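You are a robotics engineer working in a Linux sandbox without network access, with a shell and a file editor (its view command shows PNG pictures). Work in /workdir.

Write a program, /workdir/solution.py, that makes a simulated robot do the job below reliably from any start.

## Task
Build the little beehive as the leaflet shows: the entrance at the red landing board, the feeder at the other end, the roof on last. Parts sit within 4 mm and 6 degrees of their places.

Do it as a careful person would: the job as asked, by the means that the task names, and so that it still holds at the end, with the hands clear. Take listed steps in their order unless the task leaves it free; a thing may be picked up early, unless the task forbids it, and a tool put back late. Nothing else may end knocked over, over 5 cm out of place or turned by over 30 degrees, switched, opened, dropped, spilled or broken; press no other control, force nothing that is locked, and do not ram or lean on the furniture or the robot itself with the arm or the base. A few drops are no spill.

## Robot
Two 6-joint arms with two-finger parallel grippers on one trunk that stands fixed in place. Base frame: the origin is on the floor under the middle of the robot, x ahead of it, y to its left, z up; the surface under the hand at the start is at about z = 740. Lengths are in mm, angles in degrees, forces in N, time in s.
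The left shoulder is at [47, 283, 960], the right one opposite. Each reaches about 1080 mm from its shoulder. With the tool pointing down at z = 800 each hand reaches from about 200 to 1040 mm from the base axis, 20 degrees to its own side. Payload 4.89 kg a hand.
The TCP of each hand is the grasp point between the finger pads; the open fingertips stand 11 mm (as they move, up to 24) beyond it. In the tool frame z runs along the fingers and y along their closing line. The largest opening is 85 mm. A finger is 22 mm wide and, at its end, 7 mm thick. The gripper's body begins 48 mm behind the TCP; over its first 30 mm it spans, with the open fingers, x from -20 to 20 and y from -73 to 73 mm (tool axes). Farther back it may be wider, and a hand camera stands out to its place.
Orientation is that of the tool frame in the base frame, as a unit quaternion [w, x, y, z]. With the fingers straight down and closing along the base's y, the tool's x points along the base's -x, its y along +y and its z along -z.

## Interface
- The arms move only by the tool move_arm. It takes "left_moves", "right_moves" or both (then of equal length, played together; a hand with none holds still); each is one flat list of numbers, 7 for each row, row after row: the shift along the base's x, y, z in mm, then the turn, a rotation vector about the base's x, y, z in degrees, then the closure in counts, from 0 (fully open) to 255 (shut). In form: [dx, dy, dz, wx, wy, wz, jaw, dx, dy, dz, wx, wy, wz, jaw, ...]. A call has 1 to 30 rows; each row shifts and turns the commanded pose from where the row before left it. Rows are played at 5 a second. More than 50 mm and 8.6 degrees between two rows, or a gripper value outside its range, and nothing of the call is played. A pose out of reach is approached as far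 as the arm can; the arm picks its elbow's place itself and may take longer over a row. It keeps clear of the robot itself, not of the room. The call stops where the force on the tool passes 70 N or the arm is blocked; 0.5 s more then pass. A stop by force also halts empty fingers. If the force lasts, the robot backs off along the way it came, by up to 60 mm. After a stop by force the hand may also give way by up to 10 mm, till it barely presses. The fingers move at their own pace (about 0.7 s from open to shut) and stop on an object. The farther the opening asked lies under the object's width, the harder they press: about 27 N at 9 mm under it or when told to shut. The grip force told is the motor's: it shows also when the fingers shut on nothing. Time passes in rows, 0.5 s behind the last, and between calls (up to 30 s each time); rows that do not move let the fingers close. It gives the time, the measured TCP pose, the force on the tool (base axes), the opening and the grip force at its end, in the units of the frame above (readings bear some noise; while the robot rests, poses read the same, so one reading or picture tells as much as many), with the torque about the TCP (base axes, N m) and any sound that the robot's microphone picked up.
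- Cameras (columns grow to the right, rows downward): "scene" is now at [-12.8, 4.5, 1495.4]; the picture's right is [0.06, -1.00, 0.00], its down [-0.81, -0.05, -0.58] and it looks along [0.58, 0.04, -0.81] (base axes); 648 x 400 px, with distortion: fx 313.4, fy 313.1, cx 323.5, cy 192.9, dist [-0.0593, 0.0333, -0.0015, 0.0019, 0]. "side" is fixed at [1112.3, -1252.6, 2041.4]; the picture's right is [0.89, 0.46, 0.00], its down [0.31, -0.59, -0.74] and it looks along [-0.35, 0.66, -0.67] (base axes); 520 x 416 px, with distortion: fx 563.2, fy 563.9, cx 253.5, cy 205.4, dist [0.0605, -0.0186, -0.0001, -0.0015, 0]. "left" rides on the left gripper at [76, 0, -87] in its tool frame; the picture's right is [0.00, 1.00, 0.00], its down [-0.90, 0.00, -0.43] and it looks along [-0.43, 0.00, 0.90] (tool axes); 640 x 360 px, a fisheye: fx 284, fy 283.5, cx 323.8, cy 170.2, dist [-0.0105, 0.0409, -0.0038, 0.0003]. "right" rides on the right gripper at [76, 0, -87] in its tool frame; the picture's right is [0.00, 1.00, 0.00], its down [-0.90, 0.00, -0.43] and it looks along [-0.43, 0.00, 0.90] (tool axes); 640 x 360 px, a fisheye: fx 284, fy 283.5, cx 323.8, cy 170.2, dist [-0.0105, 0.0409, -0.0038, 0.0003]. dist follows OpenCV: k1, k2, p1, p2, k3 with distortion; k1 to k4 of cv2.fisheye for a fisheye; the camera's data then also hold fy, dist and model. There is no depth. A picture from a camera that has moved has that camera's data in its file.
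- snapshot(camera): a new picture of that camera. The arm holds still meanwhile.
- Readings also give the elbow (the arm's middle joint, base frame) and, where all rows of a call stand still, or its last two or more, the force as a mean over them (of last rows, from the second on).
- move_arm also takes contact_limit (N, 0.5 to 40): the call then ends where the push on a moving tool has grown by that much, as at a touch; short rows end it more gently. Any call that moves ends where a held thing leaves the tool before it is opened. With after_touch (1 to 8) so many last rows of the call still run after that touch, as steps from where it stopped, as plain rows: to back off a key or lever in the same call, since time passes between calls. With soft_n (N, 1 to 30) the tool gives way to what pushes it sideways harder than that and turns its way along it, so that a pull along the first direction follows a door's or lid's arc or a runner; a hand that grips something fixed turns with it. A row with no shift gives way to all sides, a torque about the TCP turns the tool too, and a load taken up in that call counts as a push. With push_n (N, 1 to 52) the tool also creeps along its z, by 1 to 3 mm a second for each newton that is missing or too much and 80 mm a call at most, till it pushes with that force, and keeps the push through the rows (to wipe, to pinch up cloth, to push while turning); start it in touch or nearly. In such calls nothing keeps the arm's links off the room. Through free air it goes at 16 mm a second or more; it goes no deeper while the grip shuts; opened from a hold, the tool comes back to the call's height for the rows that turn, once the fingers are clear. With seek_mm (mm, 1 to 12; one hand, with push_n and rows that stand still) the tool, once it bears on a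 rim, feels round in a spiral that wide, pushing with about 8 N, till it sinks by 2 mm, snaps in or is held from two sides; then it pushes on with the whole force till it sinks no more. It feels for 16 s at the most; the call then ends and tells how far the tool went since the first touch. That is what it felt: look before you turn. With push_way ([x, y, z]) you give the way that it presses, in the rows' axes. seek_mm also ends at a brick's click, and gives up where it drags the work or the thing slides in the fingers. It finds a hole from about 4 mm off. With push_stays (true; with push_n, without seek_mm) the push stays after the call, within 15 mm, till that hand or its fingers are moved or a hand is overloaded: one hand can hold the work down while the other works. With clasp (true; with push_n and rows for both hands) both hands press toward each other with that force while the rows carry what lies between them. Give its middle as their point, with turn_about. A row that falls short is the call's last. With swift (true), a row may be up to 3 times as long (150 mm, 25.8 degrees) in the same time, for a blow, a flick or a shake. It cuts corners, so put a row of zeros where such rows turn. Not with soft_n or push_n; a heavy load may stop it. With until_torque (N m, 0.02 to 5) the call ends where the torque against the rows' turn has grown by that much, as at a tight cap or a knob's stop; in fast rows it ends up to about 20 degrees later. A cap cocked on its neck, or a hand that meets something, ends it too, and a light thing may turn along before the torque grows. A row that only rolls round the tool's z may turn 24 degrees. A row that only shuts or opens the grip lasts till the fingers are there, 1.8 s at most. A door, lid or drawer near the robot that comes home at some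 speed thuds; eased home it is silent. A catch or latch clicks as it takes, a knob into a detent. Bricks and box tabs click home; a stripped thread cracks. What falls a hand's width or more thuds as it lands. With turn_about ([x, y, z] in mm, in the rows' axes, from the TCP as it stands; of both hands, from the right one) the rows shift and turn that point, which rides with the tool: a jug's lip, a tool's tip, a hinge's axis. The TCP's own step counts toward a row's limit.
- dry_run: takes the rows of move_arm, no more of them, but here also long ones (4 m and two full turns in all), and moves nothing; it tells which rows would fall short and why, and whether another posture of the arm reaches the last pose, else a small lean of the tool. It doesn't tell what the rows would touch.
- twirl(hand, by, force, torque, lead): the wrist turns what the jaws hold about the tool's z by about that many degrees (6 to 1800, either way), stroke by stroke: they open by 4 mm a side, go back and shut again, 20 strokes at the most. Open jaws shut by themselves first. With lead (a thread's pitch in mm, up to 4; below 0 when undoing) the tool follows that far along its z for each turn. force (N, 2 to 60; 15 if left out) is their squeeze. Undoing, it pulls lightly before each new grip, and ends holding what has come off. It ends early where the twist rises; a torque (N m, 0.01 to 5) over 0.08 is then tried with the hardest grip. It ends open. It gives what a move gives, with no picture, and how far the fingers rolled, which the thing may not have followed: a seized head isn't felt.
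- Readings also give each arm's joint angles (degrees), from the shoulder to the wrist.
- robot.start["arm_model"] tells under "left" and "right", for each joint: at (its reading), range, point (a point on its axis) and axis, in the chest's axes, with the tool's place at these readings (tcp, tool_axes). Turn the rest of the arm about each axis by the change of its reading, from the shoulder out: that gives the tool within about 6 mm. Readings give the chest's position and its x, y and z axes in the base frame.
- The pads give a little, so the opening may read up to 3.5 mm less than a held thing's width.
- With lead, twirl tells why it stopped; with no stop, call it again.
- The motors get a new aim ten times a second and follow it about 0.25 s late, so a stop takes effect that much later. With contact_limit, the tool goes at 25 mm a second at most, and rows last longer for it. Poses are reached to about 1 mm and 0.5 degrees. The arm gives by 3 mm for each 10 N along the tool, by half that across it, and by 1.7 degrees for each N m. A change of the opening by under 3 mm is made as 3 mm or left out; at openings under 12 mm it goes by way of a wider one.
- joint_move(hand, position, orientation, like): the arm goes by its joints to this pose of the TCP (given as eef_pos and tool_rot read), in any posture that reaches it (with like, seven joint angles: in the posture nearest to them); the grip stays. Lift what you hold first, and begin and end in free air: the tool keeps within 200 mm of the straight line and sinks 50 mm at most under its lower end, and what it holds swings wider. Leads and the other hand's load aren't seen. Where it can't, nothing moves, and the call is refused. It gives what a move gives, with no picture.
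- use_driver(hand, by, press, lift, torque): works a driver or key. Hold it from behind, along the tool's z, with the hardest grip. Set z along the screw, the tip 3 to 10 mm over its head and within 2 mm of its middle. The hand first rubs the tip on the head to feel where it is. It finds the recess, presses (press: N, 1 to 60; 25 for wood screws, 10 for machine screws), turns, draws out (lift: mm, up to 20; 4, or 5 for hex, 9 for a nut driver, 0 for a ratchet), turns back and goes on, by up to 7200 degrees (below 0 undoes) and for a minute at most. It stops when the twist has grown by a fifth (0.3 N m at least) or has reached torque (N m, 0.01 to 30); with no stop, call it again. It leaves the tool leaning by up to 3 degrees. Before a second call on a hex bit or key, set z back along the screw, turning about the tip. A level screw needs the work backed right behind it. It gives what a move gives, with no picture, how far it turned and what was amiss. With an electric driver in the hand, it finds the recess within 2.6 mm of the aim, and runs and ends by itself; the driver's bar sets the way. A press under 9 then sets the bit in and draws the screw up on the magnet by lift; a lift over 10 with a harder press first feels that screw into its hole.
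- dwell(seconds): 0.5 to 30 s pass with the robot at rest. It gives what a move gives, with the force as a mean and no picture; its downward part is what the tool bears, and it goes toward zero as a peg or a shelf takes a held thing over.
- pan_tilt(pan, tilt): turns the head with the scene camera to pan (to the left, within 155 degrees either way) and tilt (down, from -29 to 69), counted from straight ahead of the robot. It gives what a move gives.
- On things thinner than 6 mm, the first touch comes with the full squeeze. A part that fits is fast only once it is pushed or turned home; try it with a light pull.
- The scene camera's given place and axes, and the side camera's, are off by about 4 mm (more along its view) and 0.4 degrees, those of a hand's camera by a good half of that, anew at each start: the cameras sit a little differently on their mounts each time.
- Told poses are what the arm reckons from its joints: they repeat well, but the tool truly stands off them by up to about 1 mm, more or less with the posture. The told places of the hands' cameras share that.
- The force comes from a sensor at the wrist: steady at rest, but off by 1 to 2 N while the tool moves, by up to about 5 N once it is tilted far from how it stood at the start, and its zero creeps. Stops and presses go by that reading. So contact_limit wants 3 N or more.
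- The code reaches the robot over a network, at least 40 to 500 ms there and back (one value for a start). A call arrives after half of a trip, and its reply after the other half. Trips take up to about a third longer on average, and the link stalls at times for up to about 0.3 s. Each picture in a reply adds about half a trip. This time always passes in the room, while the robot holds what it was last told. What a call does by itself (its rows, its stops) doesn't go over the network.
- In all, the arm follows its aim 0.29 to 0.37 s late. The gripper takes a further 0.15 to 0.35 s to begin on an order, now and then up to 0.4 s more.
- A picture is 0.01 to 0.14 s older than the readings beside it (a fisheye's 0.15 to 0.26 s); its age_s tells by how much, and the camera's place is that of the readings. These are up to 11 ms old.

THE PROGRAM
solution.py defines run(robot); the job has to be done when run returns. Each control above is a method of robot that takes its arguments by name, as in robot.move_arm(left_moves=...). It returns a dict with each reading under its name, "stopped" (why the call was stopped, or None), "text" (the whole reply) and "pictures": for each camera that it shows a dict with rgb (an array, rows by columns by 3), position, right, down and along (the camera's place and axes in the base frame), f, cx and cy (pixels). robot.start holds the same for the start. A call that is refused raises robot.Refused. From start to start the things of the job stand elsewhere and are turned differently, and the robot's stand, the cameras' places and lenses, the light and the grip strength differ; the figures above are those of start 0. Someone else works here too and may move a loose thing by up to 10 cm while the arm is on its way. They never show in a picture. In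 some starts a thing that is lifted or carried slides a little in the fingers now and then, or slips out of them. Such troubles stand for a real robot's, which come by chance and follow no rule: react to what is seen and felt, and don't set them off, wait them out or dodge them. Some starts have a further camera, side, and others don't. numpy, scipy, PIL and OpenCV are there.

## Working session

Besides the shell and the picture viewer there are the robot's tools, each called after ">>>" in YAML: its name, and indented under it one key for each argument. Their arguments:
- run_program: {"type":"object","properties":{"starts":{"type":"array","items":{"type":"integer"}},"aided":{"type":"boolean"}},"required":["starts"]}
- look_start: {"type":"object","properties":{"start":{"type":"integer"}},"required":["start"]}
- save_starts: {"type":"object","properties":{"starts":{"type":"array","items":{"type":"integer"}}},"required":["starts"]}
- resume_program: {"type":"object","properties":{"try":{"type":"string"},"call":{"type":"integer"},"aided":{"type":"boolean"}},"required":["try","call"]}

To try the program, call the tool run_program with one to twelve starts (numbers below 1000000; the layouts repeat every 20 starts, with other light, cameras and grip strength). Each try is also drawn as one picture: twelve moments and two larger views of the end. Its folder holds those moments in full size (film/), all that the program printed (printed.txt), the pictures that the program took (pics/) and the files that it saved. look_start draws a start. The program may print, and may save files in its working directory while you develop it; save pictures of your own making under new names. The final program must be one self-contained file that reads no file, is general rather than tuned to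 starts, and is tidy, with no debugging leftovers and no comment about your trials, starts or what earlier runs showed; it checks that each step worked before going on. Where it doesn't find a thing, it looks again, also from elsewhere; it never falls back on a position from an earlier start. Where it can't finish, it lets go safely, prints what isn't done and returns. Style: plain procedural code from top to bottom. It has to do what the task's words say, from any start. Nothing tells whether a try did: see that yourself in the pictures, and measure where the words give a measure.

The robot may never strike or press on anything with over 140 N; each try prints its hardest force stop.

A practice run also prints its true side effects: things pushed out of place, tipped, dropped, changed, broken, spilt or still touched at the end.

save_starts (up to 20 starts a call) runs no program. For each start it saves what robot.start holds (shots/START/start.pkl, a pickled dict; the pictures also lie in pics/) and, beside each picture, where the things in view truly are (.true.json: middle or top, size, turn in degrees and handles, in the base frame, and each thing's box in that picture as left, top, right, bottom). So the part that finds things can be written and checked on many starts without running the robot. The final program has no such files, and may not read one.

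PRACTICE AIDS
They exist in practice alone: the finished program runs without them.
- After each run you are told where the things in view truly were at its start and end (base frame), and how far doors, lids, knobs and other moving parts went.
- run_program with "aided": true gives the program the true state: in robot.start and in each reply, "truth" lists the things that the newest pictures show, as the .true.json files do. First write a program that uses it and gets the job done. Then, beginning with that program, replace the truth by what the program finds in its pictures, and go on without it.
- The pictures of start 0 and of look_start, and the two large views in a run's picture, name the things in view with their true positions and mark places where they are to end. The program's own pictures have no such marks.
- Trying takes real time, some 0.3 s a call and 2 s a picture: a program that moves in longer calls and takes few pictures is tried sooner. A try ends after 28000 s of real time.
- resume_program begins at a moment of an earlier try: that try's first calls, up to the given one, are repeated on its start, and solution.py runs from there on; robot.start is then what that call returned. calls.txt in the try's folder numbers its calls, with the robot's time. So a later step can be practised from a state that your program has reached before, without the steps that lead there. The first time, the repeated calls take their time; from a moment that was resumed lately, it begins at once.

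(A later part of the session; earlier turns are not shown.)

```bash
cd /workdir; cat src/60_motion.py; cat dev/tail.py; cat dev/ed.py; cat dev/ev.py
```

```text
# ---------------------------------------------------------------- moving the arms

HANDS = ("left", "right")
DOWN = turn(y=180)  # fingers down, the camera toward the robot
WIDEST = 85.3
STATE = {}  # the robot, its last reading, the openings last asked for, the hive and the hand at work
THINGS = []  # all that is known to be on the bench or in a hand


def call(name, **arguments):
    """Uses a control of the robot. Gives the reason if it was stopped or refused."""
    try:
        STATE["reading"] = getattr(STATE["robot"], name)(**arguments)
    except STATE["robot"].Refused as refusal:
        return str(refusal) or "refused"
    return STATE["reading"]["stopped"]


def tool_pose(hand):
    w, x, y, z = STATE["reading"][hand + "_tool_rot"]
    pose = shift(*STATE["reading"][hand + "_eef_pos"])
    pose[:3, :3] = Rotation.from_quat([x, y, z, w]).as_matrix()
    return pose


def felt(hand):
    return vec(*STATE["reading"][hand + "_wrist_force"])


def grip_width(hand):
    return STATE["reading"][hand + "_grip_width"]


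def arm_posture(hand, joints):
    """The tool's pose, and the joints' points and axes, at these joint angles."""
    model, chest = STATE["robot"].start["arm_model"][hand], STATE["chest"]
    pose, points, axes = chest, [], []
    for angle, at, point, axis in zip(joints, model["at"], np.array(model["point"]), np.array(model["axis"])):
        points.append(apply(pose, point))
        axes.append(pose[:3, :3] @ axis)
        pose = pose @ shift(*point) @ turn(*(axis * (angle - at))) @ shift(*-point)
    tool = shift(*model["tcp"])
    tool[:3, :3] = Rotation.from_matrix(np.transpose(model["tool_axes"])).as_matrix()
    return pose @ tool, np.array(points), np.array(axes)


def joints_for(hand, goal):
    """The joint angles that give this tool pose in the arm's usual posture, or None."""
    model = STATE["robot"].start["arm_model"][hand]
    joints = vec(*model["at"])
    for _ in range(25):
        tool, points, axes = arm_posture(hand, joints)
        miss = np.r_[goal[:3, 3] - tool[:3, 3], 300 * (goal[:3, 2] - tool[:3, 2])]
        if np.linalg.norm(miss) < 0.3:
            about = axes[-1] @ np.cross(tool[:3, 0], goal[:3, 0])
            joints[-1] = wrap(joints[-1] + np.degrees(np.arctan2(about, tool[:3, 0] @ goal[:3, 0])))
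            return joints
        slopes = np.c_[np.cross(axes, tool[:3, 3] - points), 300 * np.cross(axes, tool[:3, 2])][:-1]
        step = np.degrees(np.linalg.solve(slopes @ slopes.T + 25 * np.eye(len(slopes)), slopes @ miss))
        joints[:-1] += step / max(1, np.abs(step).max() / 20)
    return None


def can_reach(hand, goal):
    joints = joints_for(hand, goal)
    if joints is None:
        return False
    low, high = np.transpose(STATE["robot"].start["arm_model"][hand]["range"])
    return bool((((joints > low + 1.5) & (joints < high - 1.5)) | (low == high)).all())


def route(hand, start, goal, step=40.0):
    """Poses along a straight line, eased at both ends. Large turns go the way that the wrist's range allows."""
    way, spin = goal[:3, 3] - start[:3, 3], step_of(goal @ inv(start))[3:]
    parts = np.linspace(0, 1, 41)
    turns = [turn(*(spin * part)) @ start for part in parts]
    first, last = (joints_for(hand, pose) if np.linalg.norm(spin) > 10 else None for pose in (start, goal))
    if first is not None and last is not None:
        turns = [arm_posture(hand, first + (last - first) * part)[0] for part in parts]
    turns = Rotation.from_matrix([pose[:3, :3] for pose in [start] + turns[1:-1] + [goal]])
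    angle = np.degrees((turns[1:] * turns[:-1].inv()).magnitude()).max() * (len(parts) - 1)
    count = int(np.ceil(max(np.linalg.norm(way) / step, angle / 7.5, 1e-6)))
    pace = np.r_[0.5, np.ones(count), 0.4] if count > 1 else np.ones(1)
    along = np.minimum(np.cumsum(pace) / pace.sum(), 1)
    poses = [shift(*(start[:3, 3] + way * part)) for part in along]
    for pose, axes in zip(poses, Slerp(parts, turns)(along).as_matrix()):
        pose[:3, :3] = axes
    return poses


def rows_through(hand, poses):
    """The argument of move_arm or dry_run that takes the tool from where it is through these poses."""
    jaw = np.clip(round(255 * (1 - STATE["opening"][hand] / WIDEST)), 0, 255)
    rows = [np.r_[after[:3, 3] - before[:3, 3], step_of(after @ inv(before))[3:], jaw]
            for before, after in zip([tool_pose(hand)] + poses, poses)]
    return {hand + "_moves": np.ravel(rows).tolist()}


def play(hand, poses, opening=None, **options):
    """Moves the tool through these poses, one for each row. Gives the reason if it didn't get there."""
    if opening is not None:
        STATE["opening"][hand] = opening
    for first in range(0, len(poses), 30):
        stretch = poses[first:first + 30]
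        stopped = call("move_arm", **rows_through(hand, stretch), **options)
        if stopped or distance(tool_pose(hand), stretch[-1]) > 4:
            return stopped or "fell short"
    return None


def move(hand, goals, step=40.0, rest=0, opening=None, **options):
    """Moves straight from goal to goal, then rests for so many rows."""
    poses = [tool_pose(hand)]
    for goal in goals:
        if np.abs(step_of(inv(poses[-1]) @ goal)).max() > 0.01:
            poses += route(hand, poses[-1], goal, step)
    return play(hand, poses[1:] + poses[-1:] * rest, opening, **options)


def set_jaws(hand, opening):
    move(hand, [], rest=4, opening=opening)


def held_by(hand):
    return next((thing for thing in THINGS if thing["hand"] == hand), None)


def clearance(pose, boxes, things, sweep=(0, 0, 0), enough=30.0):
    """The least gap between boxes at a pose, moving by the sweep, and the things that stand on the bench."""
    sweep, least = vec(*sweep), enough
    radius = np.linalg.norm(np.abs(boxes).max((0, 2))) + np.linalg.norm(sweep) / 2
    for thing in things:
        others = thing["model"]["boxes"]
        if not thing["hand"] and depth_outside(others, apply(inv(thing["pose"]), [pose[:3, 3] + sweep / 2]))[0] < radius + least:
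            least = min(least, separation(pose, boxes, thing["pose"], others, sweep))
    return least


def room_around(hand, pose, sweep=(0, 0, 0)):
    """The least gap between the bench's things and the hand with its load."""
    gap, load = clearance(pose, hand_boxes(grip_width(hand)), THINGS, sweep), held_by(hand)
    return min(gap, clearance(pose @ load["pose"], load["model"]["boxes"], THINGS, sweep)) if load else gap


def at_height(pose, z):
    return shift(z=z - pose[2, 3]) @ pose


def cruising_height(hand, start, goal):
    """The height at which the hand and its load clear all that is known between these poses."""
    across = route(hand, start, goal, 25)
    for height in max(start[2, 3], goal[2, 3]) + np.arange(0, 300, 20):
        if all(room_around(hand, at_height(pose, height)) > 20 for pose in across):
            break
    return height


def shoulder_at(hand, pose):
    """The housing of the arm's shoulder with the tool at this pose, as a list of one or none."""
    joints = joints_for(hand, pose)
    if joints is None:
        return []
    inner, outer = arm_posture(hand, joints)[1][:2]
    return [make_thing("shoulder", shift(*outer) @ turn(z=np.degrees(np.arctan2(*(outer - inner)[1::-1]))))]


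def way_out(hand, pose):
    """The stops from this pose to one from which the hand's load can rise past the arm's own shoulder."""
    load, outer = held_by(hand), pose
    while load and clearance(outer @ load["pose"], load["model"]["boxes"], shoulder_at(hand, outer), (0, 0, 250)) < 30:
        outer = shift(20) @ outer
    if outer is pose:
        return [pose]
    height = cruising_height(hand, pose, outer)
    return [pose, at_height(pose, height), at_height(outer, height)]


def within_reach(hand, pose):
    """The pose, drawn toward the shoulder if the arm doesn't reach that far."""
    shoulder = apply(STATE["chest"], STATE["robot"].start["arm_model"][hand]["point"][0])
    inward = unit((shoulder - pose[:3, 3]) * vec(1, 1, 0))
    drawn = [shift(*(inward * way)) @ pose for way in range(0, 200, 20)]
    return next((nearer for nearer in drawn if can_reach(hand, nearer)), pose)


def travel(hand, goal, opening=None, rest=3):
    """Goes up, across and down to the goal, clear of all that is known."""
    first, last = way_out(hand, tool_pose(hand)), way_out(hand, goal)[::-1]
    height = cruising_height(hand, first[-1], last[0])
    across = [within_reach(hand, at_height(pose, height)) for pose in (first[-1], last[0])]
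    return move(hand, first + across + last, 45, rest, opening)


def with_room(pose, boxes):
    """The pose, raised as far as these boxes on it need to have room."""
    for up in range(0, 300, 15):
        if clearance(shift(z=up) @ pose, boxes, THINGS, (0, 0, 200)) > 4:
            break
    return shift(z=up) @ pose


def way_is_clear(hand, start, end):
    """Asks the robot whether the hand gets to the start and on to the end without meeting a limit or the robot itself."""
    poses, height = [tool_pose(hand)], max(start[2, 3], end[2, 3]) + 150
    for goal in (at_height(poses[0], height), at_height(start, height), start,
                 at_height(start, height), at_height(end, height), end):
        poses += route(hand, poses[-1], goal)[::-8][::-1]
    return "fall short" not in STATE["robot"].dry_run(**rows_through(hand, poses[1:]))["text"]


def look(hand):
    """A view from the camera of a hand at rest."""
    picture = STATE["robot"].snapshot(camera=hand)["pictures"][hand]
    return make_view(hand, picture, STATE["reading"][hand + "_eef_pos"], grip_width(hand))


def begin(robot):
    start = robot.start
    chest = shift(*start["chest position"]) if "chest position" in start else shift(z=960)
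    STATE.update(robot=robot, reading=start, chest=chest, working=None, opening={hand: WIDEST for hand in HANDS})
    THINGS.clear()
    for camera in MOUNT:
        MOUNT[camera] = np.eye(4)




# ---- development hooks
import pickle as _pk, time as _time, traceback as _tb
np.set_printoptions(suppress=True, precision=2, linewidth=170)
def fmt(T): return np.round(np.r_[T[:3, 3], Rotation.from_matrix(T[:3, :3]).as_euler('xyz', degrees=True)], 1).tolist()
def _r(v, n=1): return np.round(np.array(v, float), n).tolist()
_LOG = open('log.txt', 'a'); _D = [0]; _N = [0]; _C = [0]; _T0 = _time.time()
def log(*a): print('%6.1f' % STATE.get('reading', {}).get('clock', 0), ' ' * _D[0], *a, file=_LOG, flush=True)
_look = look
_TR = [None]
def look(hand):
    r = STATE["robot"].snapshot(camera=hand); _TR[0] = r.get('truth')
    v = make_view(hand, r["pictures"][hand], STATE["reading"][hand + "_eef_pos"], grip_width(hand)); _C[0] += 1
    _N[0] += 1
    keep = {k: v[k] for k in ('camera', 'told', 'tool', 'opening', 'focal', 'centre', 'dist', 'fisheye')}
    _pk.dump(dict(view=keep, png=cv2.imencode('.png', v['raw'])[1], mount=dict(MOUNT), things=[{k: t[k] for k in t if k != 'model' or t['model'] is not MODELS.get(t['kind'])} for t in THINGS], clock=STATE['reading'].get('clock'), truth=_TR[0]), open('view%03d.pkl' % _N[0], 'wb'))
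    v['n'] = _N[0]
    p = held_by(hand); x = ''
    if p and _TR[0]:
        P = tool_pose(hand) @ p['pose']; c = apply(P, centre_of(p['model'])); t = min(_TR[0], key=lambda t: np.linalg.norm(c - t['centre']))
        x = 'TRUE %s off %s yaw %s tilt %s' % (t['name'], _r(t['centre'] - c), _r(wrap(t['yaw'] - yaw_of(P))), t['tilt'])
    log('LOOK', _N[0], hand, x)
    return v
_make_view = make_view
def make_view(camera, picture, *a, **k):
    v = _make_view(camera, picture, *a, **k); v['raw'] = picture['rgb']; return v
_call = call; _A = [None]
def call(name, **a):
    for h in HANDS:
        if h + '_moves' in a:
            _A[0] = tool_pose(h)
            for r in np.reshape(a[h + '_moves'], (-1, 7)):
                p = _A[0][:3, 3] + r[:3]; _A[0] = turn(*r[3:6]) @ _A[0]; _A[0][:3, 3] = p
    st = _call(name, **a); _C[0] += 1
    for h in HANDS:
        if h + '_moves' in a:
            R = STATE['reading']; T = tool_pose(h); A = _A[0]
            log('.', _C[0], h[0], len(a[h + '_moves']) // 7, 'cl%s' % a['contact_limit'] if 'contact_limit' in a else '', _r(T[:3, 3]), 'err', _r(T[:3, 3] - A[:3, 3]), _r(step_of(T @ inv(A))[3:]), 'F', _r(felt(h)), _r(R[h + '_ft_torque'], 2), 'w', _r(grip_width(h)), _r(R[h + '_grip_force'], 0),
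                ('STOP ' + str(st).replace('the force on the tool changed by as much as was asked; the commanded pose now lies on the', '').replace('stopped in ', '')[:(30 if 'as was asked' in str(st) else 300)]) if st else ('SHORT ' + R['text'][R['text'].find('out of reach'):][:200].replace('\n', ' ') if 'out of reach' in R['text'] else ''), *[l[:200] for l in R['text'].split('\n') if 'sound' in l.lower() or 'hear' in l.lower()])
    return st
_fit = fit
def fit(thing, views, spread, others=(), pivot=np.eye(4), search=True):
    p = thing['pose']; s = _fit(thing, views, spread, others, pivot, search)
    if not _Q[0]: log('fit', thing['kind'], thing['hand'] or '', 'd', _r(step_of(inv(p @ pivot) @ thing['pose'] @ pivot), 2), 'sup %.2f n %d' % (s.mean(), len(s)), fmt(thing['pose']))
    return s
_Q = [0]
def _short(x):
    if isinstance(x, dict): return x.get('kind', 'view') + (str(fmt(x['pose'])) + ('m%.2f' % x['match'] if 'match' in x else '') if 'kind' in x else '') if 'width' not in x else 'grip' + str(fmt(x['pose']))
    if isinstance(x, np.ndarray): return str(fmt(x)) if x.shape == (4, 4) else str(_r(x)) if x.size < 8 else 'array'
    if isinstance(x, (list, tuple)): return '(' + ', '.join(_short(i) for i in x[:6]) + ')'
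    if isinstance(x, float): return '%.2f' % x
    return str(x)
def _wrap(name, quiet=False, args=True):
    if name not in globals(): return
    f = globals()[name]
    def g(*a, **k):
        log('>', name, _short(a[:3]) if args else ''); _D[0] += 1; _Q[0] += quiet
        try: r = f(*a, **k)
        finally: _D[0] -= 1; _Q[0] -= quiet
        log('<', name, _short(r), *([_short(a[1])] if name in ('sits', 'take') else []))
        return r
    globals()[name] = g
for _n in 'fit_part take lower let_go sits park survey search_for lose put_back measure_hive deliver sight'.split(): _wrap(_n)
_bf = best_fit
def best_fit(thing, poses, views, spread, pivot=np.eye(4)):
    _Q[0] += 1
    try: r = _bf(thing, poses, views, spread, pivot)
    finally: _Q[0] -= 1
    log('best', thing['kind'], thing['hand'] or '', len(poses), 'd', _r(step_of(inv(thing['pose'] @ pivot) @ r[1] @ pivot), 1), 'sup %.2f' % r[0])
    return r
for _n in 'find find_leaflet find_floor find_post_rack'.split(): _wrap(_n, True, False)
_wrap('choose', args=False)
_wic = way_is_clear
def way_is_clear(*a):
    r = _wic(*a); _C[0] += 1
    if not r: log('DRY-F', a[0], fmt(a[1]), fmt(a[2]))
    return r
_ho = off_seat
def off_seat(*a):
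    r = _ho(*a); log('height %.2f lean %.1f' % r); return r
_run = run
def run(robot):
    try: _run(robot)
    except Exception: log(_tb.format_exc()); raise
    finally: log('END real %.0f cpu %.0f' % (_time.time() - _T0, _time.process_time()))
def sub(f, a, b):
    f='/workdir/src/'+f; s=open(f).read(); assert s.count(a)==1,(f,a,s.count(a)); open(f,'w').write(s.replace(a,b))
def func(f, name, new):
    """replace the def (up to the next top-level blank pair)"""
    f='/workdir/src/'+f; s=open(f).read(); i=s.index('def %s('%name); j=s.find('\n\n\n',i); j=len(s) if j<0 else j+3
    open(f,'w').write(s[:i]+(new.strip('\n')+'\n\n\n' if new else '')+s[j:])
import sys,re
# events of a run: retries, losses, loose fits adopted
for run in sys.argv[1:]:
    L=open('/workdir/runs/%s/log.txt'%run).read().split('\n'); print('#',run,L[-2][7:]); out=[]; cur=None
    for i,l in enumerate(L):
        t=l[7:].strip()
        if t.startswith('> fit_part'): cur=[t[12:].split(',')[0]+'@'+l[:6].strip()]; out.append(cur)
        if cur is None: cur=['pre']; out.append(cur)
        if t.startswith('height'): cur.append('h%.1f'%float(t.split()[1])+('/%s'%t.split()[3] if len(t.split())>3 and float(t.split()[3])>1.5 else ''))
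        elif t.startswith('DROP'): cur.append('DROP')
        elif t.startswith('< confirmed False'): cur.append('unconf')
        elif t.startswith('< choose None'): cur.append('NOOPT')
        elif t.startswith('> lose'): cur.append('LOSE')
        elif t.startswith('> put_back'): cur.append('PUTBACK')
        elif re.match(r'< (take|sits|sight|lower|search_for) False',t): cur.append(t.split()[1].upper()+'-F')
        elif 'SHORT' in t: cur.append('SHORT')
        elif 'STOP' in t and ' cl' not in t[:20]: cur.append('STOP(%s)'%t.split('STOP')[1][:70])
    print(' | '.join(' '.join(c) for c in out))
```

```bash
cd /workdir; cat dev/lib.py; cat dev/dv.py; ls runs | tail -15; grep -h "< find (side wall" runs/01[6-9]*/log.txt runs/020*/log.txt | grep -o "m0\.[0-9]*" | sort | uniq -c | tr '\n' ' '
```

```text
import glob, pickle, sys
for _f in sorted(glob.glob('/workdir/src/*.py')):
    exec(compile(open(_f).read(), _f, 'exec'))
def qpose(st, h):
    q = st[h+'_tool_rot']; T = shift(*st[h+'_eef_pos']); T[:3, :3] = Rotation.from_quat([q[1], q[2], q[3], q[0]]).as_matrix(); return T
def loadv(f, h=None):
    d = pickle.load(open(f, 'rb')); st = d['state']
    if h is None: h = min(('left', 'right'), key=lambda h: np.linalg.norm(np.array(st[h+'_eef_pos'])-d['pic']['position']))
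    v = make_view(h, d['pic'], st[h+'_eef_pos'], st[h+'_grip_width']); v['raw'] = d['pic']['rgb']; v['name'] = f.split('/')[-1][:-4]; v['state'] = st
    return v
def draw(view, things, others=(), sc=3, crop=True, gamma=0.8):
    raw = view.get('raw', (view['rgb']*255).astype(np.uint8))
    im = cv2.resize((255*(raw[:, :, ::-1]/255.)**gamma).astype(np.uint8), None, fx=sc, fy=sc, interpolation=cv2.INTER_CUBIC)
    allp = []
    for t in things:
        for s in gather([view], t, list(things)+list(others), 4):
            miss, trust = pull(s, np.zeros(len(s['local'])), 0.8)
            for p, tr in zip(s['pixels'], trust):
                q = (p+.5)*sc-.5; allp.append(q)
                cv2.circle(im, (int(q[0]*16), int(q[1]*16)), 16, (255, 255, 0) if tr > .25 else (255, 0, 255), -1, cv2.LINE_AA, 4)
    if crop and allp:
        a = np.maximum(np.min(allp, 0)-25, 0).astype(int); b = (np.max(allp, 0)+25).astype(int)
        im = im[a[1]:b[1], a[0]:b[0]]
    im = im[::-1, ::-1].copy() if view['fisheye'] else im.copy()
    cv2.putText(im, view.get('name', ''), (3, 14), 0, .5, (0, 255, 255), 1)
    return im
def pack(ims, W=1900):
    rows = [[]]
    for i in ims:
        if i.shape[1] > W: i = i[:, :W-2]
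        if sum(k.shape[1]+2 for k in rows[-1])+i.shape[1]+2 > W: rows.append([])
        rows[-1].append(i)
    out = []
    for l in rows:
        if not l: continue
        H = max(i.shape[0] for i in l); r = np.hstack([cv2.copyMakeBorder(i, 0, H-i.shape[0]+2, 0, 2, 0) for i in l]); out.append(r)
    W = max(r.shape[1] for r in out)
    return np.vstack([cv2.copyMakeBorder(r, 0, 0, 0, W-r.shape[1], 0) for r in out])
def ortho(view, pose, ra, rb, sc=4, grid=10, gamma=.7):
    s = np.arange(ra[0], ra[1], 1/sc); t = np.arange(rb[1], rb[0], -1/sc)
    P = np.stack(np.broadcast_arrays(s[None, :], t[:, None], 0.), -1)
    uv = project(view, apply(pose, P)).astype(np.float32)
    raw = view.get('raw', (view['rgb']*255).astype(np.uint8))
    im = cv2.remap((255*(raw[:, :, ::-1]/255.)**gamma).astype(np.uint8), uv[..., 0], uv[..., 1], cv2.INTER_CUBIC)
    ov = im.copy()
    for v in np.arange(np.ceil(ra[0]/grid)*grid, ra[1], grid):
        x = int(round((v-ra[0])*sc)); cv2.line(ov, (x, 0), (x, im.shape[0]), (255, 255, 0), 1)
    for v in np.arange(np.ceil(rb[0]/grid)*grid, rb[1], grid):
        y = int(round((rb[1]-v)*sc)); cv2.line(ov, (0, y), (im.shape[1], y), (255, 255, 0), 1)
    im = cv2.addWeighted(im, .78, ov, .22, 0)
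    lab = grid*max(1, int(np.ceil(36/(grid*sc))))
    for v in np.arange(np.ceil(ra[0]/lab)*lab, ra[1], lab): cv2.putText(im, '%d' % v, (int((v-ra[0])*sc)-8, 10), 0, .35, (0, 255, 255), 1)
    for v in np.arange(np.ceil(rb[0]/lab)*lab, rb[1], lab): cv2.putText(im, '%d' % v, (0, int((rb[1]-v)*sc)+4), 0, .35, (0, 255, 255), 1)
    return im
def fmt(T): return np.round(np.r_[T[:3, 3], Rotation.from_matrix(T[:3, :3]).as_euler('xyz', degrees=True)], 2).tolist()
np.set_printoptions(suppress=True, precision=2, linewidth=170)
def dimfit(builder, dims, groups, free, its=4, others=()):
    """groups: (views, pose, hand, spread); builder(dims) -> model; fits the dims named in free"""
    things = [dict(kind='x', model=builder(dims), pose=g[1], hand=g[2]) for g in groups]
    for it in range(its):
        m0 = builder(dims); 
        for t in things: t['model'] = m0
        dE = []
        for k in free:
            d = dict(dims); d[k] += 1e-4; e = builder(d)['edges']
            if e.shape != m0['edges'].shape:
                d[k] -= 2e-4; e = builder(d)['edges']; dE.append(-(e[:, :3]-m0['edges'][:, :3])/1e-4)
            else: dE.append((e[:, :3]-m0['edges'][:, :3])/1e-4)
        terms = []; n = len(free)+6*len(things)
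        for i, (t, g) in enumerate(zip(things, groups)):
            if it == 0: fit(t, g[0], g[3], list(things)+list(others))
            for s in gather(g[0], t, list(things)+list(others), 6):
                J = np.zeros((len(s['local']), n)); J[:, len(free)+6*i:len(free)+6*i+6] = offset_slopes(s, np.eye(4))
                for j, de in enumerate(dE):
                    s2 = dict(s); s2['local'] = s['local']+.05*de[s['index']]
                    J[:, j] = edge_offsets(s2, pose_in(s['view'], t), eye_of(s['view']))/.05
                terms.append((s, J))
        sp = np.r_[np.full(len(free), 3.), np.ravel([np.maximum(g[3], 1e-3) for g in groups])]; x = np.zeros(n)
        for _ in range(8):
            A, b = np.diag(sp**-2), -x/sp**2
            for s, J in terms:
                miss, tr = pull(s, J@x, [2.5, 1.5, 1, 1, 1, 1, 1, 1][it]); A = A+(J.T*tr)@J; b = b+(J.T*tr)@miss
            x = x+np.linalg.solve(A, b)
        for j, k in enumerate(free): dims[k] += x[j]
        for i, t in enumerate(things): t['pose'] = t['pose']@nudge(x[len(free)+6*i:len(free)+6*i+6])
    sd = np.sqrt(np.diag(np.linalg.inv(A)))*.5
    print({k: '%.2f+-%.2f' % (dims[k], sd[j]) for j, k in enumerate(free)})
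    m0 = builder(dims)
    for t in things: t['model'] = m0; print('  pose', fmt(t['pose']))
    return things
OFF={0:(0,0),5:(0,0),16:(0,0),19:(0,0),1:(0,-50),18:(0,-50),2:(-50,-100),7:(-50,-100),17:(-50,-100),3:(-100,0),8:(-100,0),12:(-100,0),4:(100,0),9:(100,0),10:(100,0),14:(100,0),15:(100,0),6:(-50,0),11:(-100,100),13:(-100,100)}
def loadn(run, n):
    d = pickle.load(open('/workdir/runs/%s/view%03d.pkl' % (run, n), 'rb')); v = dict(d['view'])
    v['raw'] = cv2.imdecode(d['png'], 1); rgb = cv2.GaussianBlur(v['raw'].astype(np.float32) / 255, (0, 0), 0.7)
    v.update(rgb=rgb, lab=cv2.cvtColor(rgb, cv2.COLOR_RGB2Lab) * np.float32([1, 1.3, 1.3]), name='%s:%d' % (run, n), mount=d['mount'], things=d['things'], clock=d['clock'], truth=d.get('truth'))
    return v
def ray(v, px):
    px = vec(639-px[0], 359-px[1]); from scipy.optimize import least_squares
    r = least_squares(lambda a: to_pixels(v, vec(a[0], a[1], 1))-px, [0.01, 0.01]).x
    E = eye_of(v); return E[:3, 3], unit(E[:3, :3]@vec(*r, 1))
def onz(v, px, z=740):
    o, d = ray(v, px); return o+d*(z-o[2])/d[2]
def tri(*obs):
    A = np.zeros((3, 3)); b = np.zeros(3)
    for v, px in obs:
        o, d = ray(v, px); M = np.eye(3)-np.outer(d, d); A += M; b += M@o
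    return np.linalg.solve(A, b)
def things_of(v):
    return [dict(t, model=t.get('model', MODELS.get(t['kind']))) for t in v['things']]
class FakeRobot: pass
def fake(start):
    r = FakeRobot(); r.start = pickle.load(open('/workdir/shots/%d/start.pkl' % (start % 20), 'rb')); begin(r); return r
def topmap(things, centre, half=220, sc=2, extra=()):
    im = np.full((int(2*half*sc),)*2+(3,), 255, np.uint8)
    def px(P): return np.c_[(half-(P[:, 1]-centre[1]))*sc, (half-(P[:, 0]-centre[0]))*sc].astype(np.int32)
    cols = {'slide': (0, 0, 255), 'feeder': (0, 160, 0), 'leaflet': (128, 128, 128), 'side wall': (255, 0, 0), 'floor': (0, 120, 200)}
    for pose, boxes, c in [(t['pose'], t['model']['boxes'], cols.get(t['kind'], (60, 80, 100))) for t in things if t['kind'] != 'table' and not t['hand']]+[(p, b, (255, 0, 255)) for p, b in extra]:
        for b in boxes: cv2.polylines(im, [cv2.convexHull(px(apply(pose, corners_of(b[None]))))], True, c, 1, cv2.LINE_AA)
    return im
def why(pose, opening, obstacles):
    b = hand_boxes(opening)
    return [(t['kind'], round(g, 1), round(g2, 1)) for t in obstacles for g, g2 in [(clearance(pose, b, [t], -BACK*pose[:3, 2]), clearance(pose, b, [t], (0, 0, 200)))] if min(g, g2) < 5]
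import sys
exec(open('/workdir/dev/lib.py').read())
# dv.py run scale n... : each view with the things as the program knew them just after it
run=sys.argv[1]; sc=float(sys.argv[2]); ims=[]
for n in sys.argv[3:]:
    v=loadn(run,int(n)); MOUNT.update(v['mount']); th=things_of(v)
    ims.append(draw(v,[t for t in th if t['kind'] not in('table','rack') and t['hand'] in (None,v['camera'])],th,sc=sc,crop=False))
cv2.imwrite('/workdir/v/a.png',pack(ims,1930))
019_start13
019_start3
019_start4
019_start6
019_start7
020_start0
020_start11
020_start17
020_start18
020_start19
020_start3
020_start4
020_start6
020_start7
020_start9
      1 m0.27       2 m0.29       1 m0.30       2 m0.31       1 m0.34       3 m0.35       5 m0.36       8 m0.37      10 m0.38      13 m0.39      14 m0.40      18 m0.41       7 m0.42       8 m0.43       7 m0.44       1 m0.45       1 m0.46       1 m0.48       3 m0.49       2 m0.50       2 m0.51       4 m0.53       4 m0.54       1 m0.55       3 m0.57       1 m0.58       1 m0.59       1 m0.60       3 m0.61       1 m0.62       2 m0.68       3 m0.69       1 m0.71 
```

```bash
cd /workdir; grep "< find " runs/020_start9/log.txt | head -12 | cut -c1-330; python dev/dv.py 020_start9 1.5 10 11 12 13
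```

```text
  81.4   < find (post[469.6, -43.9, 756.3, -0.1, -0.4, -89.2]m0.50, post[469.5, 130.5, 756.2, -0.2, 0.2, -90.4]m0.50, post[469.5, 14.4, 755.8, 0.1, 0.0, -89.6]m0.48, post[469.5, 72.4, 756.1, -0.2, 0.1, -90.8]m0.47)
  81.4   < find (side wall[751.6, 317.9, 745.8, 0.1, 0.0, 89.9]m0.37, side wall[709.9, 317.9, 745.7, 0.1, 0.1, 90.0]m0.29)
  81.4   < find (plain wall[667.6, 387.3, 745.7, -0.1, -0.1, 90.4]m0.52)
  81.4   < find (entrance wall[668.0, 248.1, 746.9, -0.3, 0.0, -89.9]m0.48)
  81.4   < find (frame[701.4, -260.0, 752.2, -0.0, -0.2, 0.1]m0.54, frame[701.7, -404.9, 751.5, -0.3, 0.1, -0.1]m0.53, frame[701.5, -296.8, 751.8, -0.2, -0.2, 0.1]m0.52, frame[701.5, -368.2, 752.2, -0.2, 0.0, -0.1]m0.51, frame[701.4, -332.1, 752.5, -0.2, -0.1, -0.1]m0.50)
  81.4   < find (feeder[701.5, -224.4, 750.6, -0.1, -0.1, -179.8]m0.47)
  81.4   < find (crown board[531.3, -381.9, 737.4, 0.1, -0.0, -90.6]m0.51)
  81.4   < find (roof[529.6, 415.7, 738.9, 0.1, 0.1, -98.9]m0.56)
  81.4   < find (cork[486.2, -200.3, 737.8, -0.1, 0.0, 80.0]m0.58)
  81.4   < find (slide[484.7, 183.9, 740.6, 58.1, -0.7, 144.3]m0.56)
 410.4      < find ()
 442.7      < find (side wall[751.8, 311.3, 745.6, 0.1, -0.0, 89.8]m0.43)
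```

View /workdir/v/a.png

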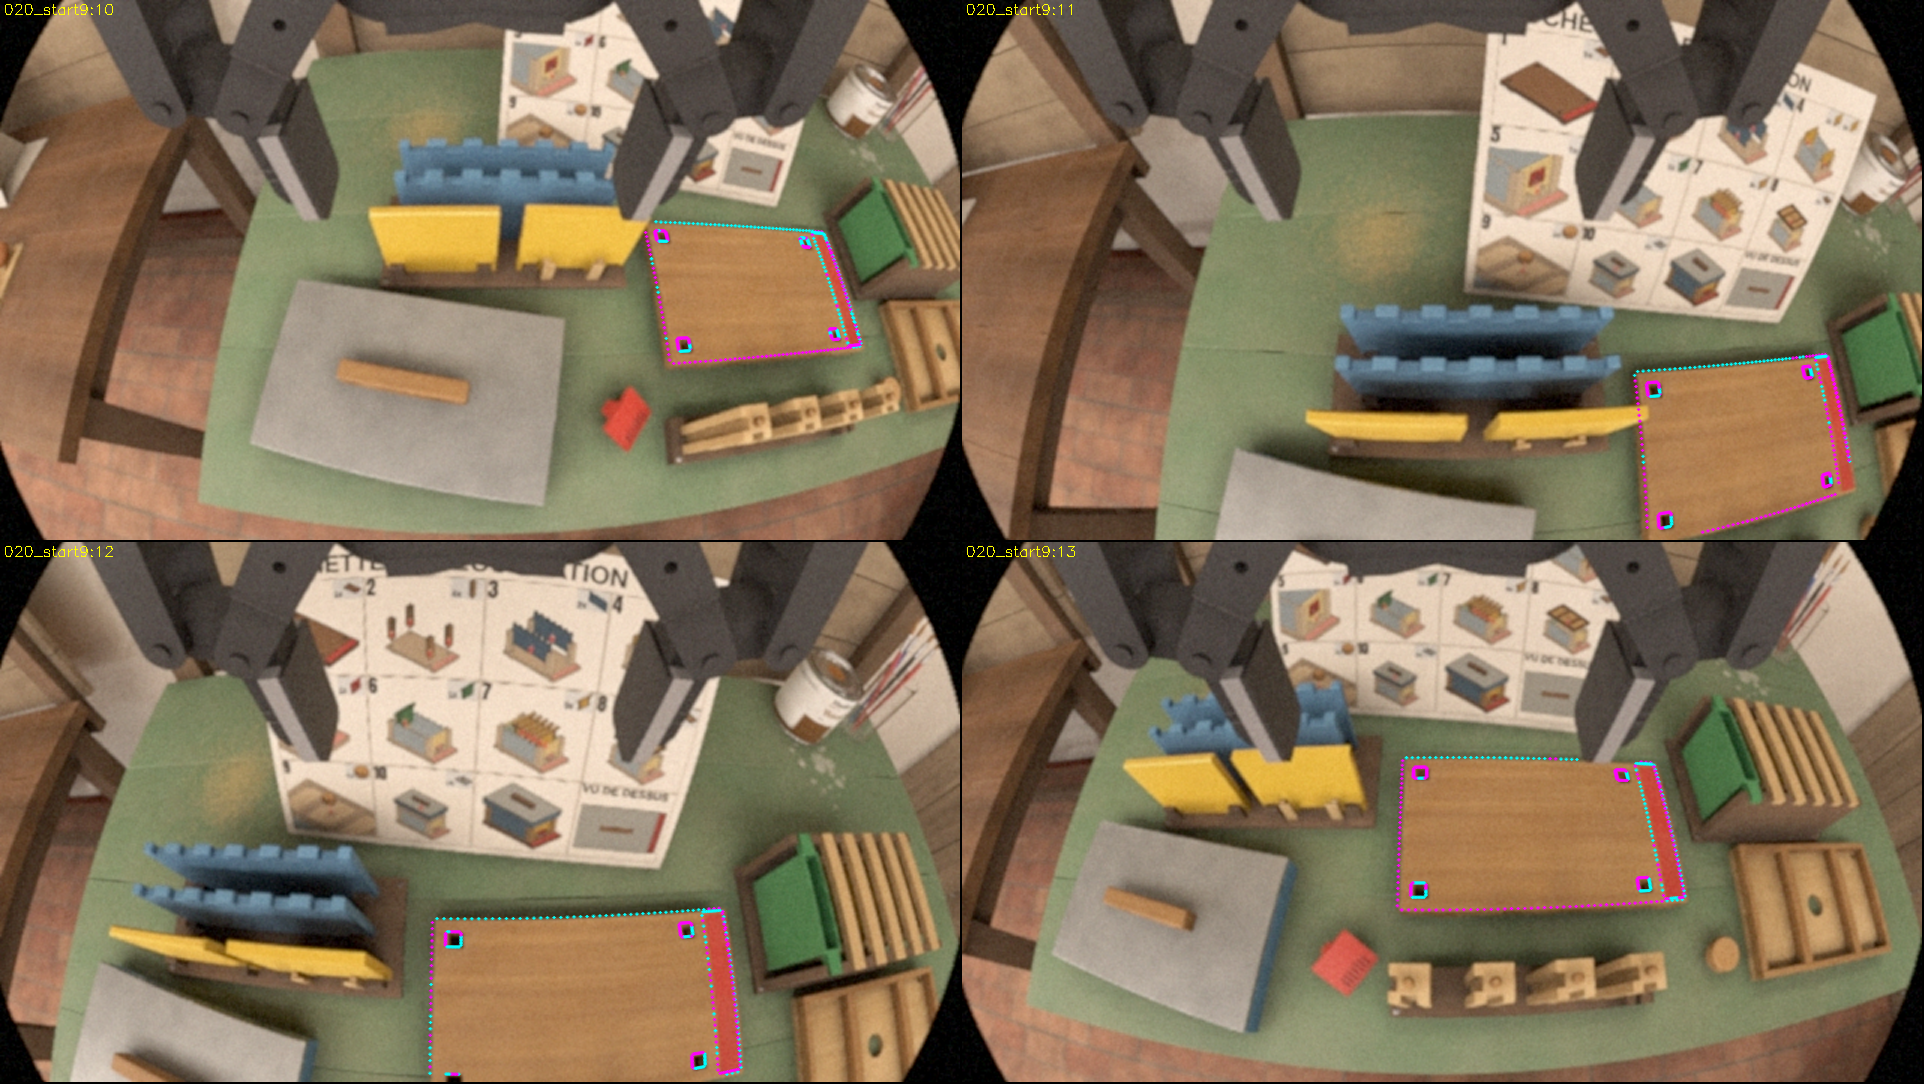

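```bash
cd /workdir; awk '/> fit_part \(plain wall/,/< fit_part/' runs/020_start18/log.txt | cut -c1-200 | sed -n '8,70p'; cat dev/t24.py
```

```text
 707.9    . 283 l 4  [567.2, 337.2, 898.5] err [0.0, 0.0, 0.1] [-0.0, 0.0, 0.0] F [-0.6, 0.2, 0.8] [-0.03, -0.04, 0.0] w 22.1 0.0 
 709.4    . 284 l 4  [567.2, 337.3, 884.5] err [-0.8, -0.0, -0.7] [0.2, 0.0, 0.2] F [-0.5, 0.2, 0.1] [-0.03, -0.02, 0.0] w 22.1 0.0 
 712.4    . 285 l 12 cl6 [568.5, 337.3, 854.0] err [0.3, -0.1, 0.8] [0.2, 0.0, 0.2] F [-0.3, 0.1, 0.6] [-0.02, 0.01, -0.01] w 22.1 0.0 
 714.5    . 286 l 4  [568.5, 337.5, 854.1] err [0.0, 0.2, 0.1] [-0.5, -0.0, -0.0] F [-0.8, 0.3, 0.5] [-0.07, -0.03, -0.01] w 10.1 28.0 
 716.4    . 287 l 6  [568.7, 337.5, 879.1] err [0.2, 0.0, 0.0] [-0.0, 0.0, 0.0] F [-0.4, 0.5, -0.8] [-0.08, -0.02, -0.03] w 10.1 29.0 
 716.4   < take True plain wall[0.1, 0.0, 107.2, 180.0, 0.0, -0.0]m0.72
 716.4   > deliver (plain wall[0.1, 0.0, 107.2, 180.0, 0.0, -0.0]m0.72, floor[534.7, -40.2, 763.7, -0.0, -0.0, -89.8], [-118.0, 0.0, 0.0, 0.0, 0.0, -90.0])
 716.4    > lower (plain wall[0.1, 0.0, 107.2, 180.0, 0.0, -0.0]m0.72, floor[534.7, -40.2, 763.7, -0.0, -0.0, -89.8], [-118.0, 0.0, 0.0, 0.0, 0.0, -90.0])
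 722.0     . 288 l 24  [533.8, 77.5, 1019.3] err [-0.6, -0.3, -0.6] [-0.1, 0.3, -0.3] F [-0.1, 0.2, -0.6] [-0.04, 0.03, -0.03] w 10.1 29.0 
 722.0     > sight (plain wall[0.1, 0.0, 107.2, 180.0, 0.0, -0.0]m0.72, floor[534.7, -40.2, 763.7, -0.0, -0.0, -89.8])
 722.0      LOOK 92 left TRUE plain end wall off [-7.4, -0.4, -19.1] yaw -179.9 tilt 1
 722.0      best plain wall left 1 d [0.0, -0.4, -0.0, 0.0, -0.0, 0.1] sup 0.19
 722.0      best plain wall left 6 d [0.0, 0.2, -22.0, -0.0, 0.0, -0.0] sup 0.48
 722.0      best floor  1 d [-0.5, 0.3, -0.0, -0.0, -0.0, -0.0] sup 0.57
 722.0      best floor  1 d [-0.5, 0.3, -0.0, -0.0, -0.0, -0.0] sup 0.57
 722.0     < sight True
 724.1     . 290 l 4 cl8 [535.0, 77.5, 1015.1] err [0.4, -0.6, 0.3] [0.3, -0.2, 0.2] F [-0.5, 0.1, -0.2] [0.0, -0.03, -0.01] w 10.1 29.0 
 724.1     > sight (plain wall[-0.1, 0.2, 129.1, -180.0, 0.0, 0.0]m0.72, floor[534.9, -39.7, 763.7, -0.0, -0.0, -89.9])
 724.1      LOOK 93 left TRUE plain end wall off [-7.4, -1.2, 3.0] yaw 179.7 tilt 0
 724.1      best plain wall left 1 d [-0.0, 0.1, 0.0, 0.0, 0.0, -0.0] sup 0.46
 724.1      best plain wall left 6 d [0.0, 0.1, -1.5, 0.0, -0.0, 0.0] sup 0.40
 724.1      best floor  1 d [0.1, -0.0, -0.0, -0.0, -0.0, -0.0] sup 0.57
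 724.1      best floor  1 d [0.1, -0.0, -0.0, -0.0, -0.0, -0.0] sup 0.57
 724.1     < sight True
 726.8     . 292 l 7 cl8 [534.8, 78.3, 1006.3] err [0.2, 0.3, -0.4] [-0.2, 0.0, 0.2] F [-0.5, 0.3, 0.1] [-0.06, -0.05, -0.01] w 10.1 28.0 
 730.3     . 293 l 14 cl8 [534.9, 77.8, 995.3] err [0.3, -0.2, 2.6] [0.2, 0.5, -0.3] F [1.0, 0.3, 6.0] [-0.09, 0.19, 0.01] w 10.1 29.0 
 730.3     > sight (plain wall[0.0, 0.3, 129.1, -180.0, 0.1, 0.0]m0.72, floor[534.9, -39.8, 763.6, -0.0, -0.0, -89.9])
 730.3      LOOK 94 left TRUE plain end wall off [-11.3, -0.4, 3.8] yaw -179.8 tilt 5
 730.3      best plain wall left 1 d [-0.0, 0.0, 0.1, 0.0, 0.1, 0.0] sup 0.33
 730.3      best plain wall left 6 d [0.1, -0.3, -8.6, -0.0, -0.2, 0.3] sup 0.37
 730.3      best floor  1 d [0.6, 0.2, -0.1, 0.0, -0.0, 0.2] sup 0.44
 730.3      best floor  1 d [0.6, 0.1, -0.1, 0.0, -0.0, 0.2] sup 0.44
 730.3     < sight True
 730.3     height 102.74 lean 0.6
 734.4     . 295 l 22 cl10 [539.7, 78.2, 945.1] err [5.4, 0.9, 48.5] [-0.1, -0.3, -0.3] F [5.2, -0.1, 2.8] [-0.03, 0.03, 0.01] w 10.1 29.0 STOP row 14 (left hand):  row's lin
 741.1     . 296 l 30 cl10 [536.9, 78.2, 903.6] err [1.3, 0.7, 0.6] [-0.1, 0.5, -0.1] F [5.2, 1.0, 2.9] [-0.16, 0.15, 0.02] w 10.1 29.0 
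 743.8     . 297 l 10 cl10 [534.5, 77.8, 889.8] err [0.2, 0.5, 0.2] [0.2, -0.1, 0.1] F [5.2, 0.9, 2.8] [-0.03, 0.18, -0.06] w 10.1 29.0 
 743.8     height -2.76 lean 0.3
 743.8    < lower True
 743.8    > let_go (plain wall[0.1, 0.3, 129.0, -180.0, 0.1, -0.0]m0.72)
 745.9     . 298 l 4  [534.4, 77.6, 890.2] err [-0.1, -0.2, 0.4] [-0.0, -0.0, 0.1] F [-0.4, 0.4, 0.0] [-0.04, 0.01, -0.03] w 14.1 0.0 
 748.0     . 299 l 7  [532.8, 77.9, 933.7] err [-1.5, 0.3, -1.1] [-0.0, -0.0, 0.1] F [-0.7, 1.0, -0.3] [-0.13, -0.07, -0.03] w 14.1 0.0 
 750.3     . 300 l 4  [532.8, 78.0, 933.6] err [0.0, 0.1, -0.1] [0.0, -0.0, -0.0] F [-1.2, 0.8, -0.4] [-0.11, -0.13, -0.03] w 85.3 0.0 
 750.3    < let_go None
 750.3    > sits (left, plain wall[534.9, 78.6, 760.8, -0.2, 0.1, -179.5]m0.72, floor[535.1, -40.4, 763.6, -0.0, -0.0, -89.7])
 750.3     LOOK 95 left 
 750.3     best floor  1 d [-3.3, -5.0, -0.1, -0.0, 0.0, 1.8] sup 0.57
 750.3     best floor  1 d [-3.3, -5.0, -0.0, -0.0, 0.0, 1.9] sup 0.57
 750.3     best plain wall  1 d [9.8, -2.3, -0.1, -0.0, 0.1, 1.3] sup 0.39
 750.3     best plain wall  18 d [-1.5, -0.1, 11.8, 0.0, -0.7, -0.1] sup 0.38
 750.3    < sits True plain wall[524.7, 79.9, 763.5, -0.0, 0.1, -178.4]m0.39
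 750.3   < deliver True
 750.3  < fit_part True
import os; os.environ['OMP_NUM_THREADS']=os.environ['OPENBLAS_NUM_THREADS']='1'
exec(open('/workdir/dev/lib.py').read())
import re,time
cv2.setNumThreads(1)
def cases(run):
    L=open('/workdir/runs/%s/log.txt'%run).read().split('\n'); first=False
    for l in L:
        if '< take True' in l: first=True
        m=re.search(r'LOOK (\d+) \w+ TRUE',l)
        if m and first: first=False; yield run,int(m[1])
def one(c):
    v=loadn(*c); MOUNT.update(v['mount']); THINGS[:]=things_of(v); part=held_by(v['camera']); out=[]
    p0=part['pose'].copy(); res=[]
    for s in (0,5,12):
        part['pose']=inv(v['tool'])@shift(z=s)@v['tool']@p0
        if s and part['grip']['depth']<s+3: res.append(None); continue
        pads0=part['grip']; t=time.time(); sup=measure_held(part,v); t=time.time()-t
        P=v['tool']@part['pose']; res.append((P,sup,t))
    P=res[0][0]; cc=apply(P,centre_of(part['model'])); tr=min(v['truth'],key=lambda t:np.linalg.norm(cc-t['centre']))
    off=tr['centre']-cc if part['kind'] not in('cork','roof') else np.zeros(3)
    return c,part['kind'],off,step_of(P@inv(v['tool']@p0)@shift(*(v['tool']@p0)[:3,3]))[:3]-(v['tool']@p0)[:3,3],np.linalg.norm(step_of(inv(p0)@inv(v['tool'])@P)[3:]),res[0][1],[None if r is None else np.abs(step_of(inv(P)@r[0])).max() for r in res[1:]],res[0][2]
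if __name__=='__main__':
    from multiprocessing import Pool
    cs=[c for r in sys.argv[1:] for c in cases(r)]
    R=Pool().map(one,cs); pickle.dump(R,open('/tmp/t24.pkl','wb'))
    for k in KINDS:
        rs=[r for r in R if r[1]==k]
        if rs: print(k,len(rs),'rms off',np.sqrt(np.mean([r[2]**2 for r in rs],0)),'sup min %.2f med %.2f'%(min(r[5] for r in rs),np.median([r[5] for r in rs])),'t %.2f'%np.mean([r[7] for r in rs]),'bad5',sum((r[6][0] or 0)>2 for r in rs),'bad12',sum((r[6][1] or 0)>2 for r in rs))
    for r in R:
        if np.linalg.norm(r[2][:2])>2 or abs(r[2][2])>2.8 or r[4]>1.5 or any((x or 0)>2 for x in r[6]): print(r[0],r[1],'off',r[2].round(1),'moved',r[3].round(1),'turn %.1f sup %.2f'%(r[4],r[5]),[x and round(float(x),1) for x in r[6]])
```

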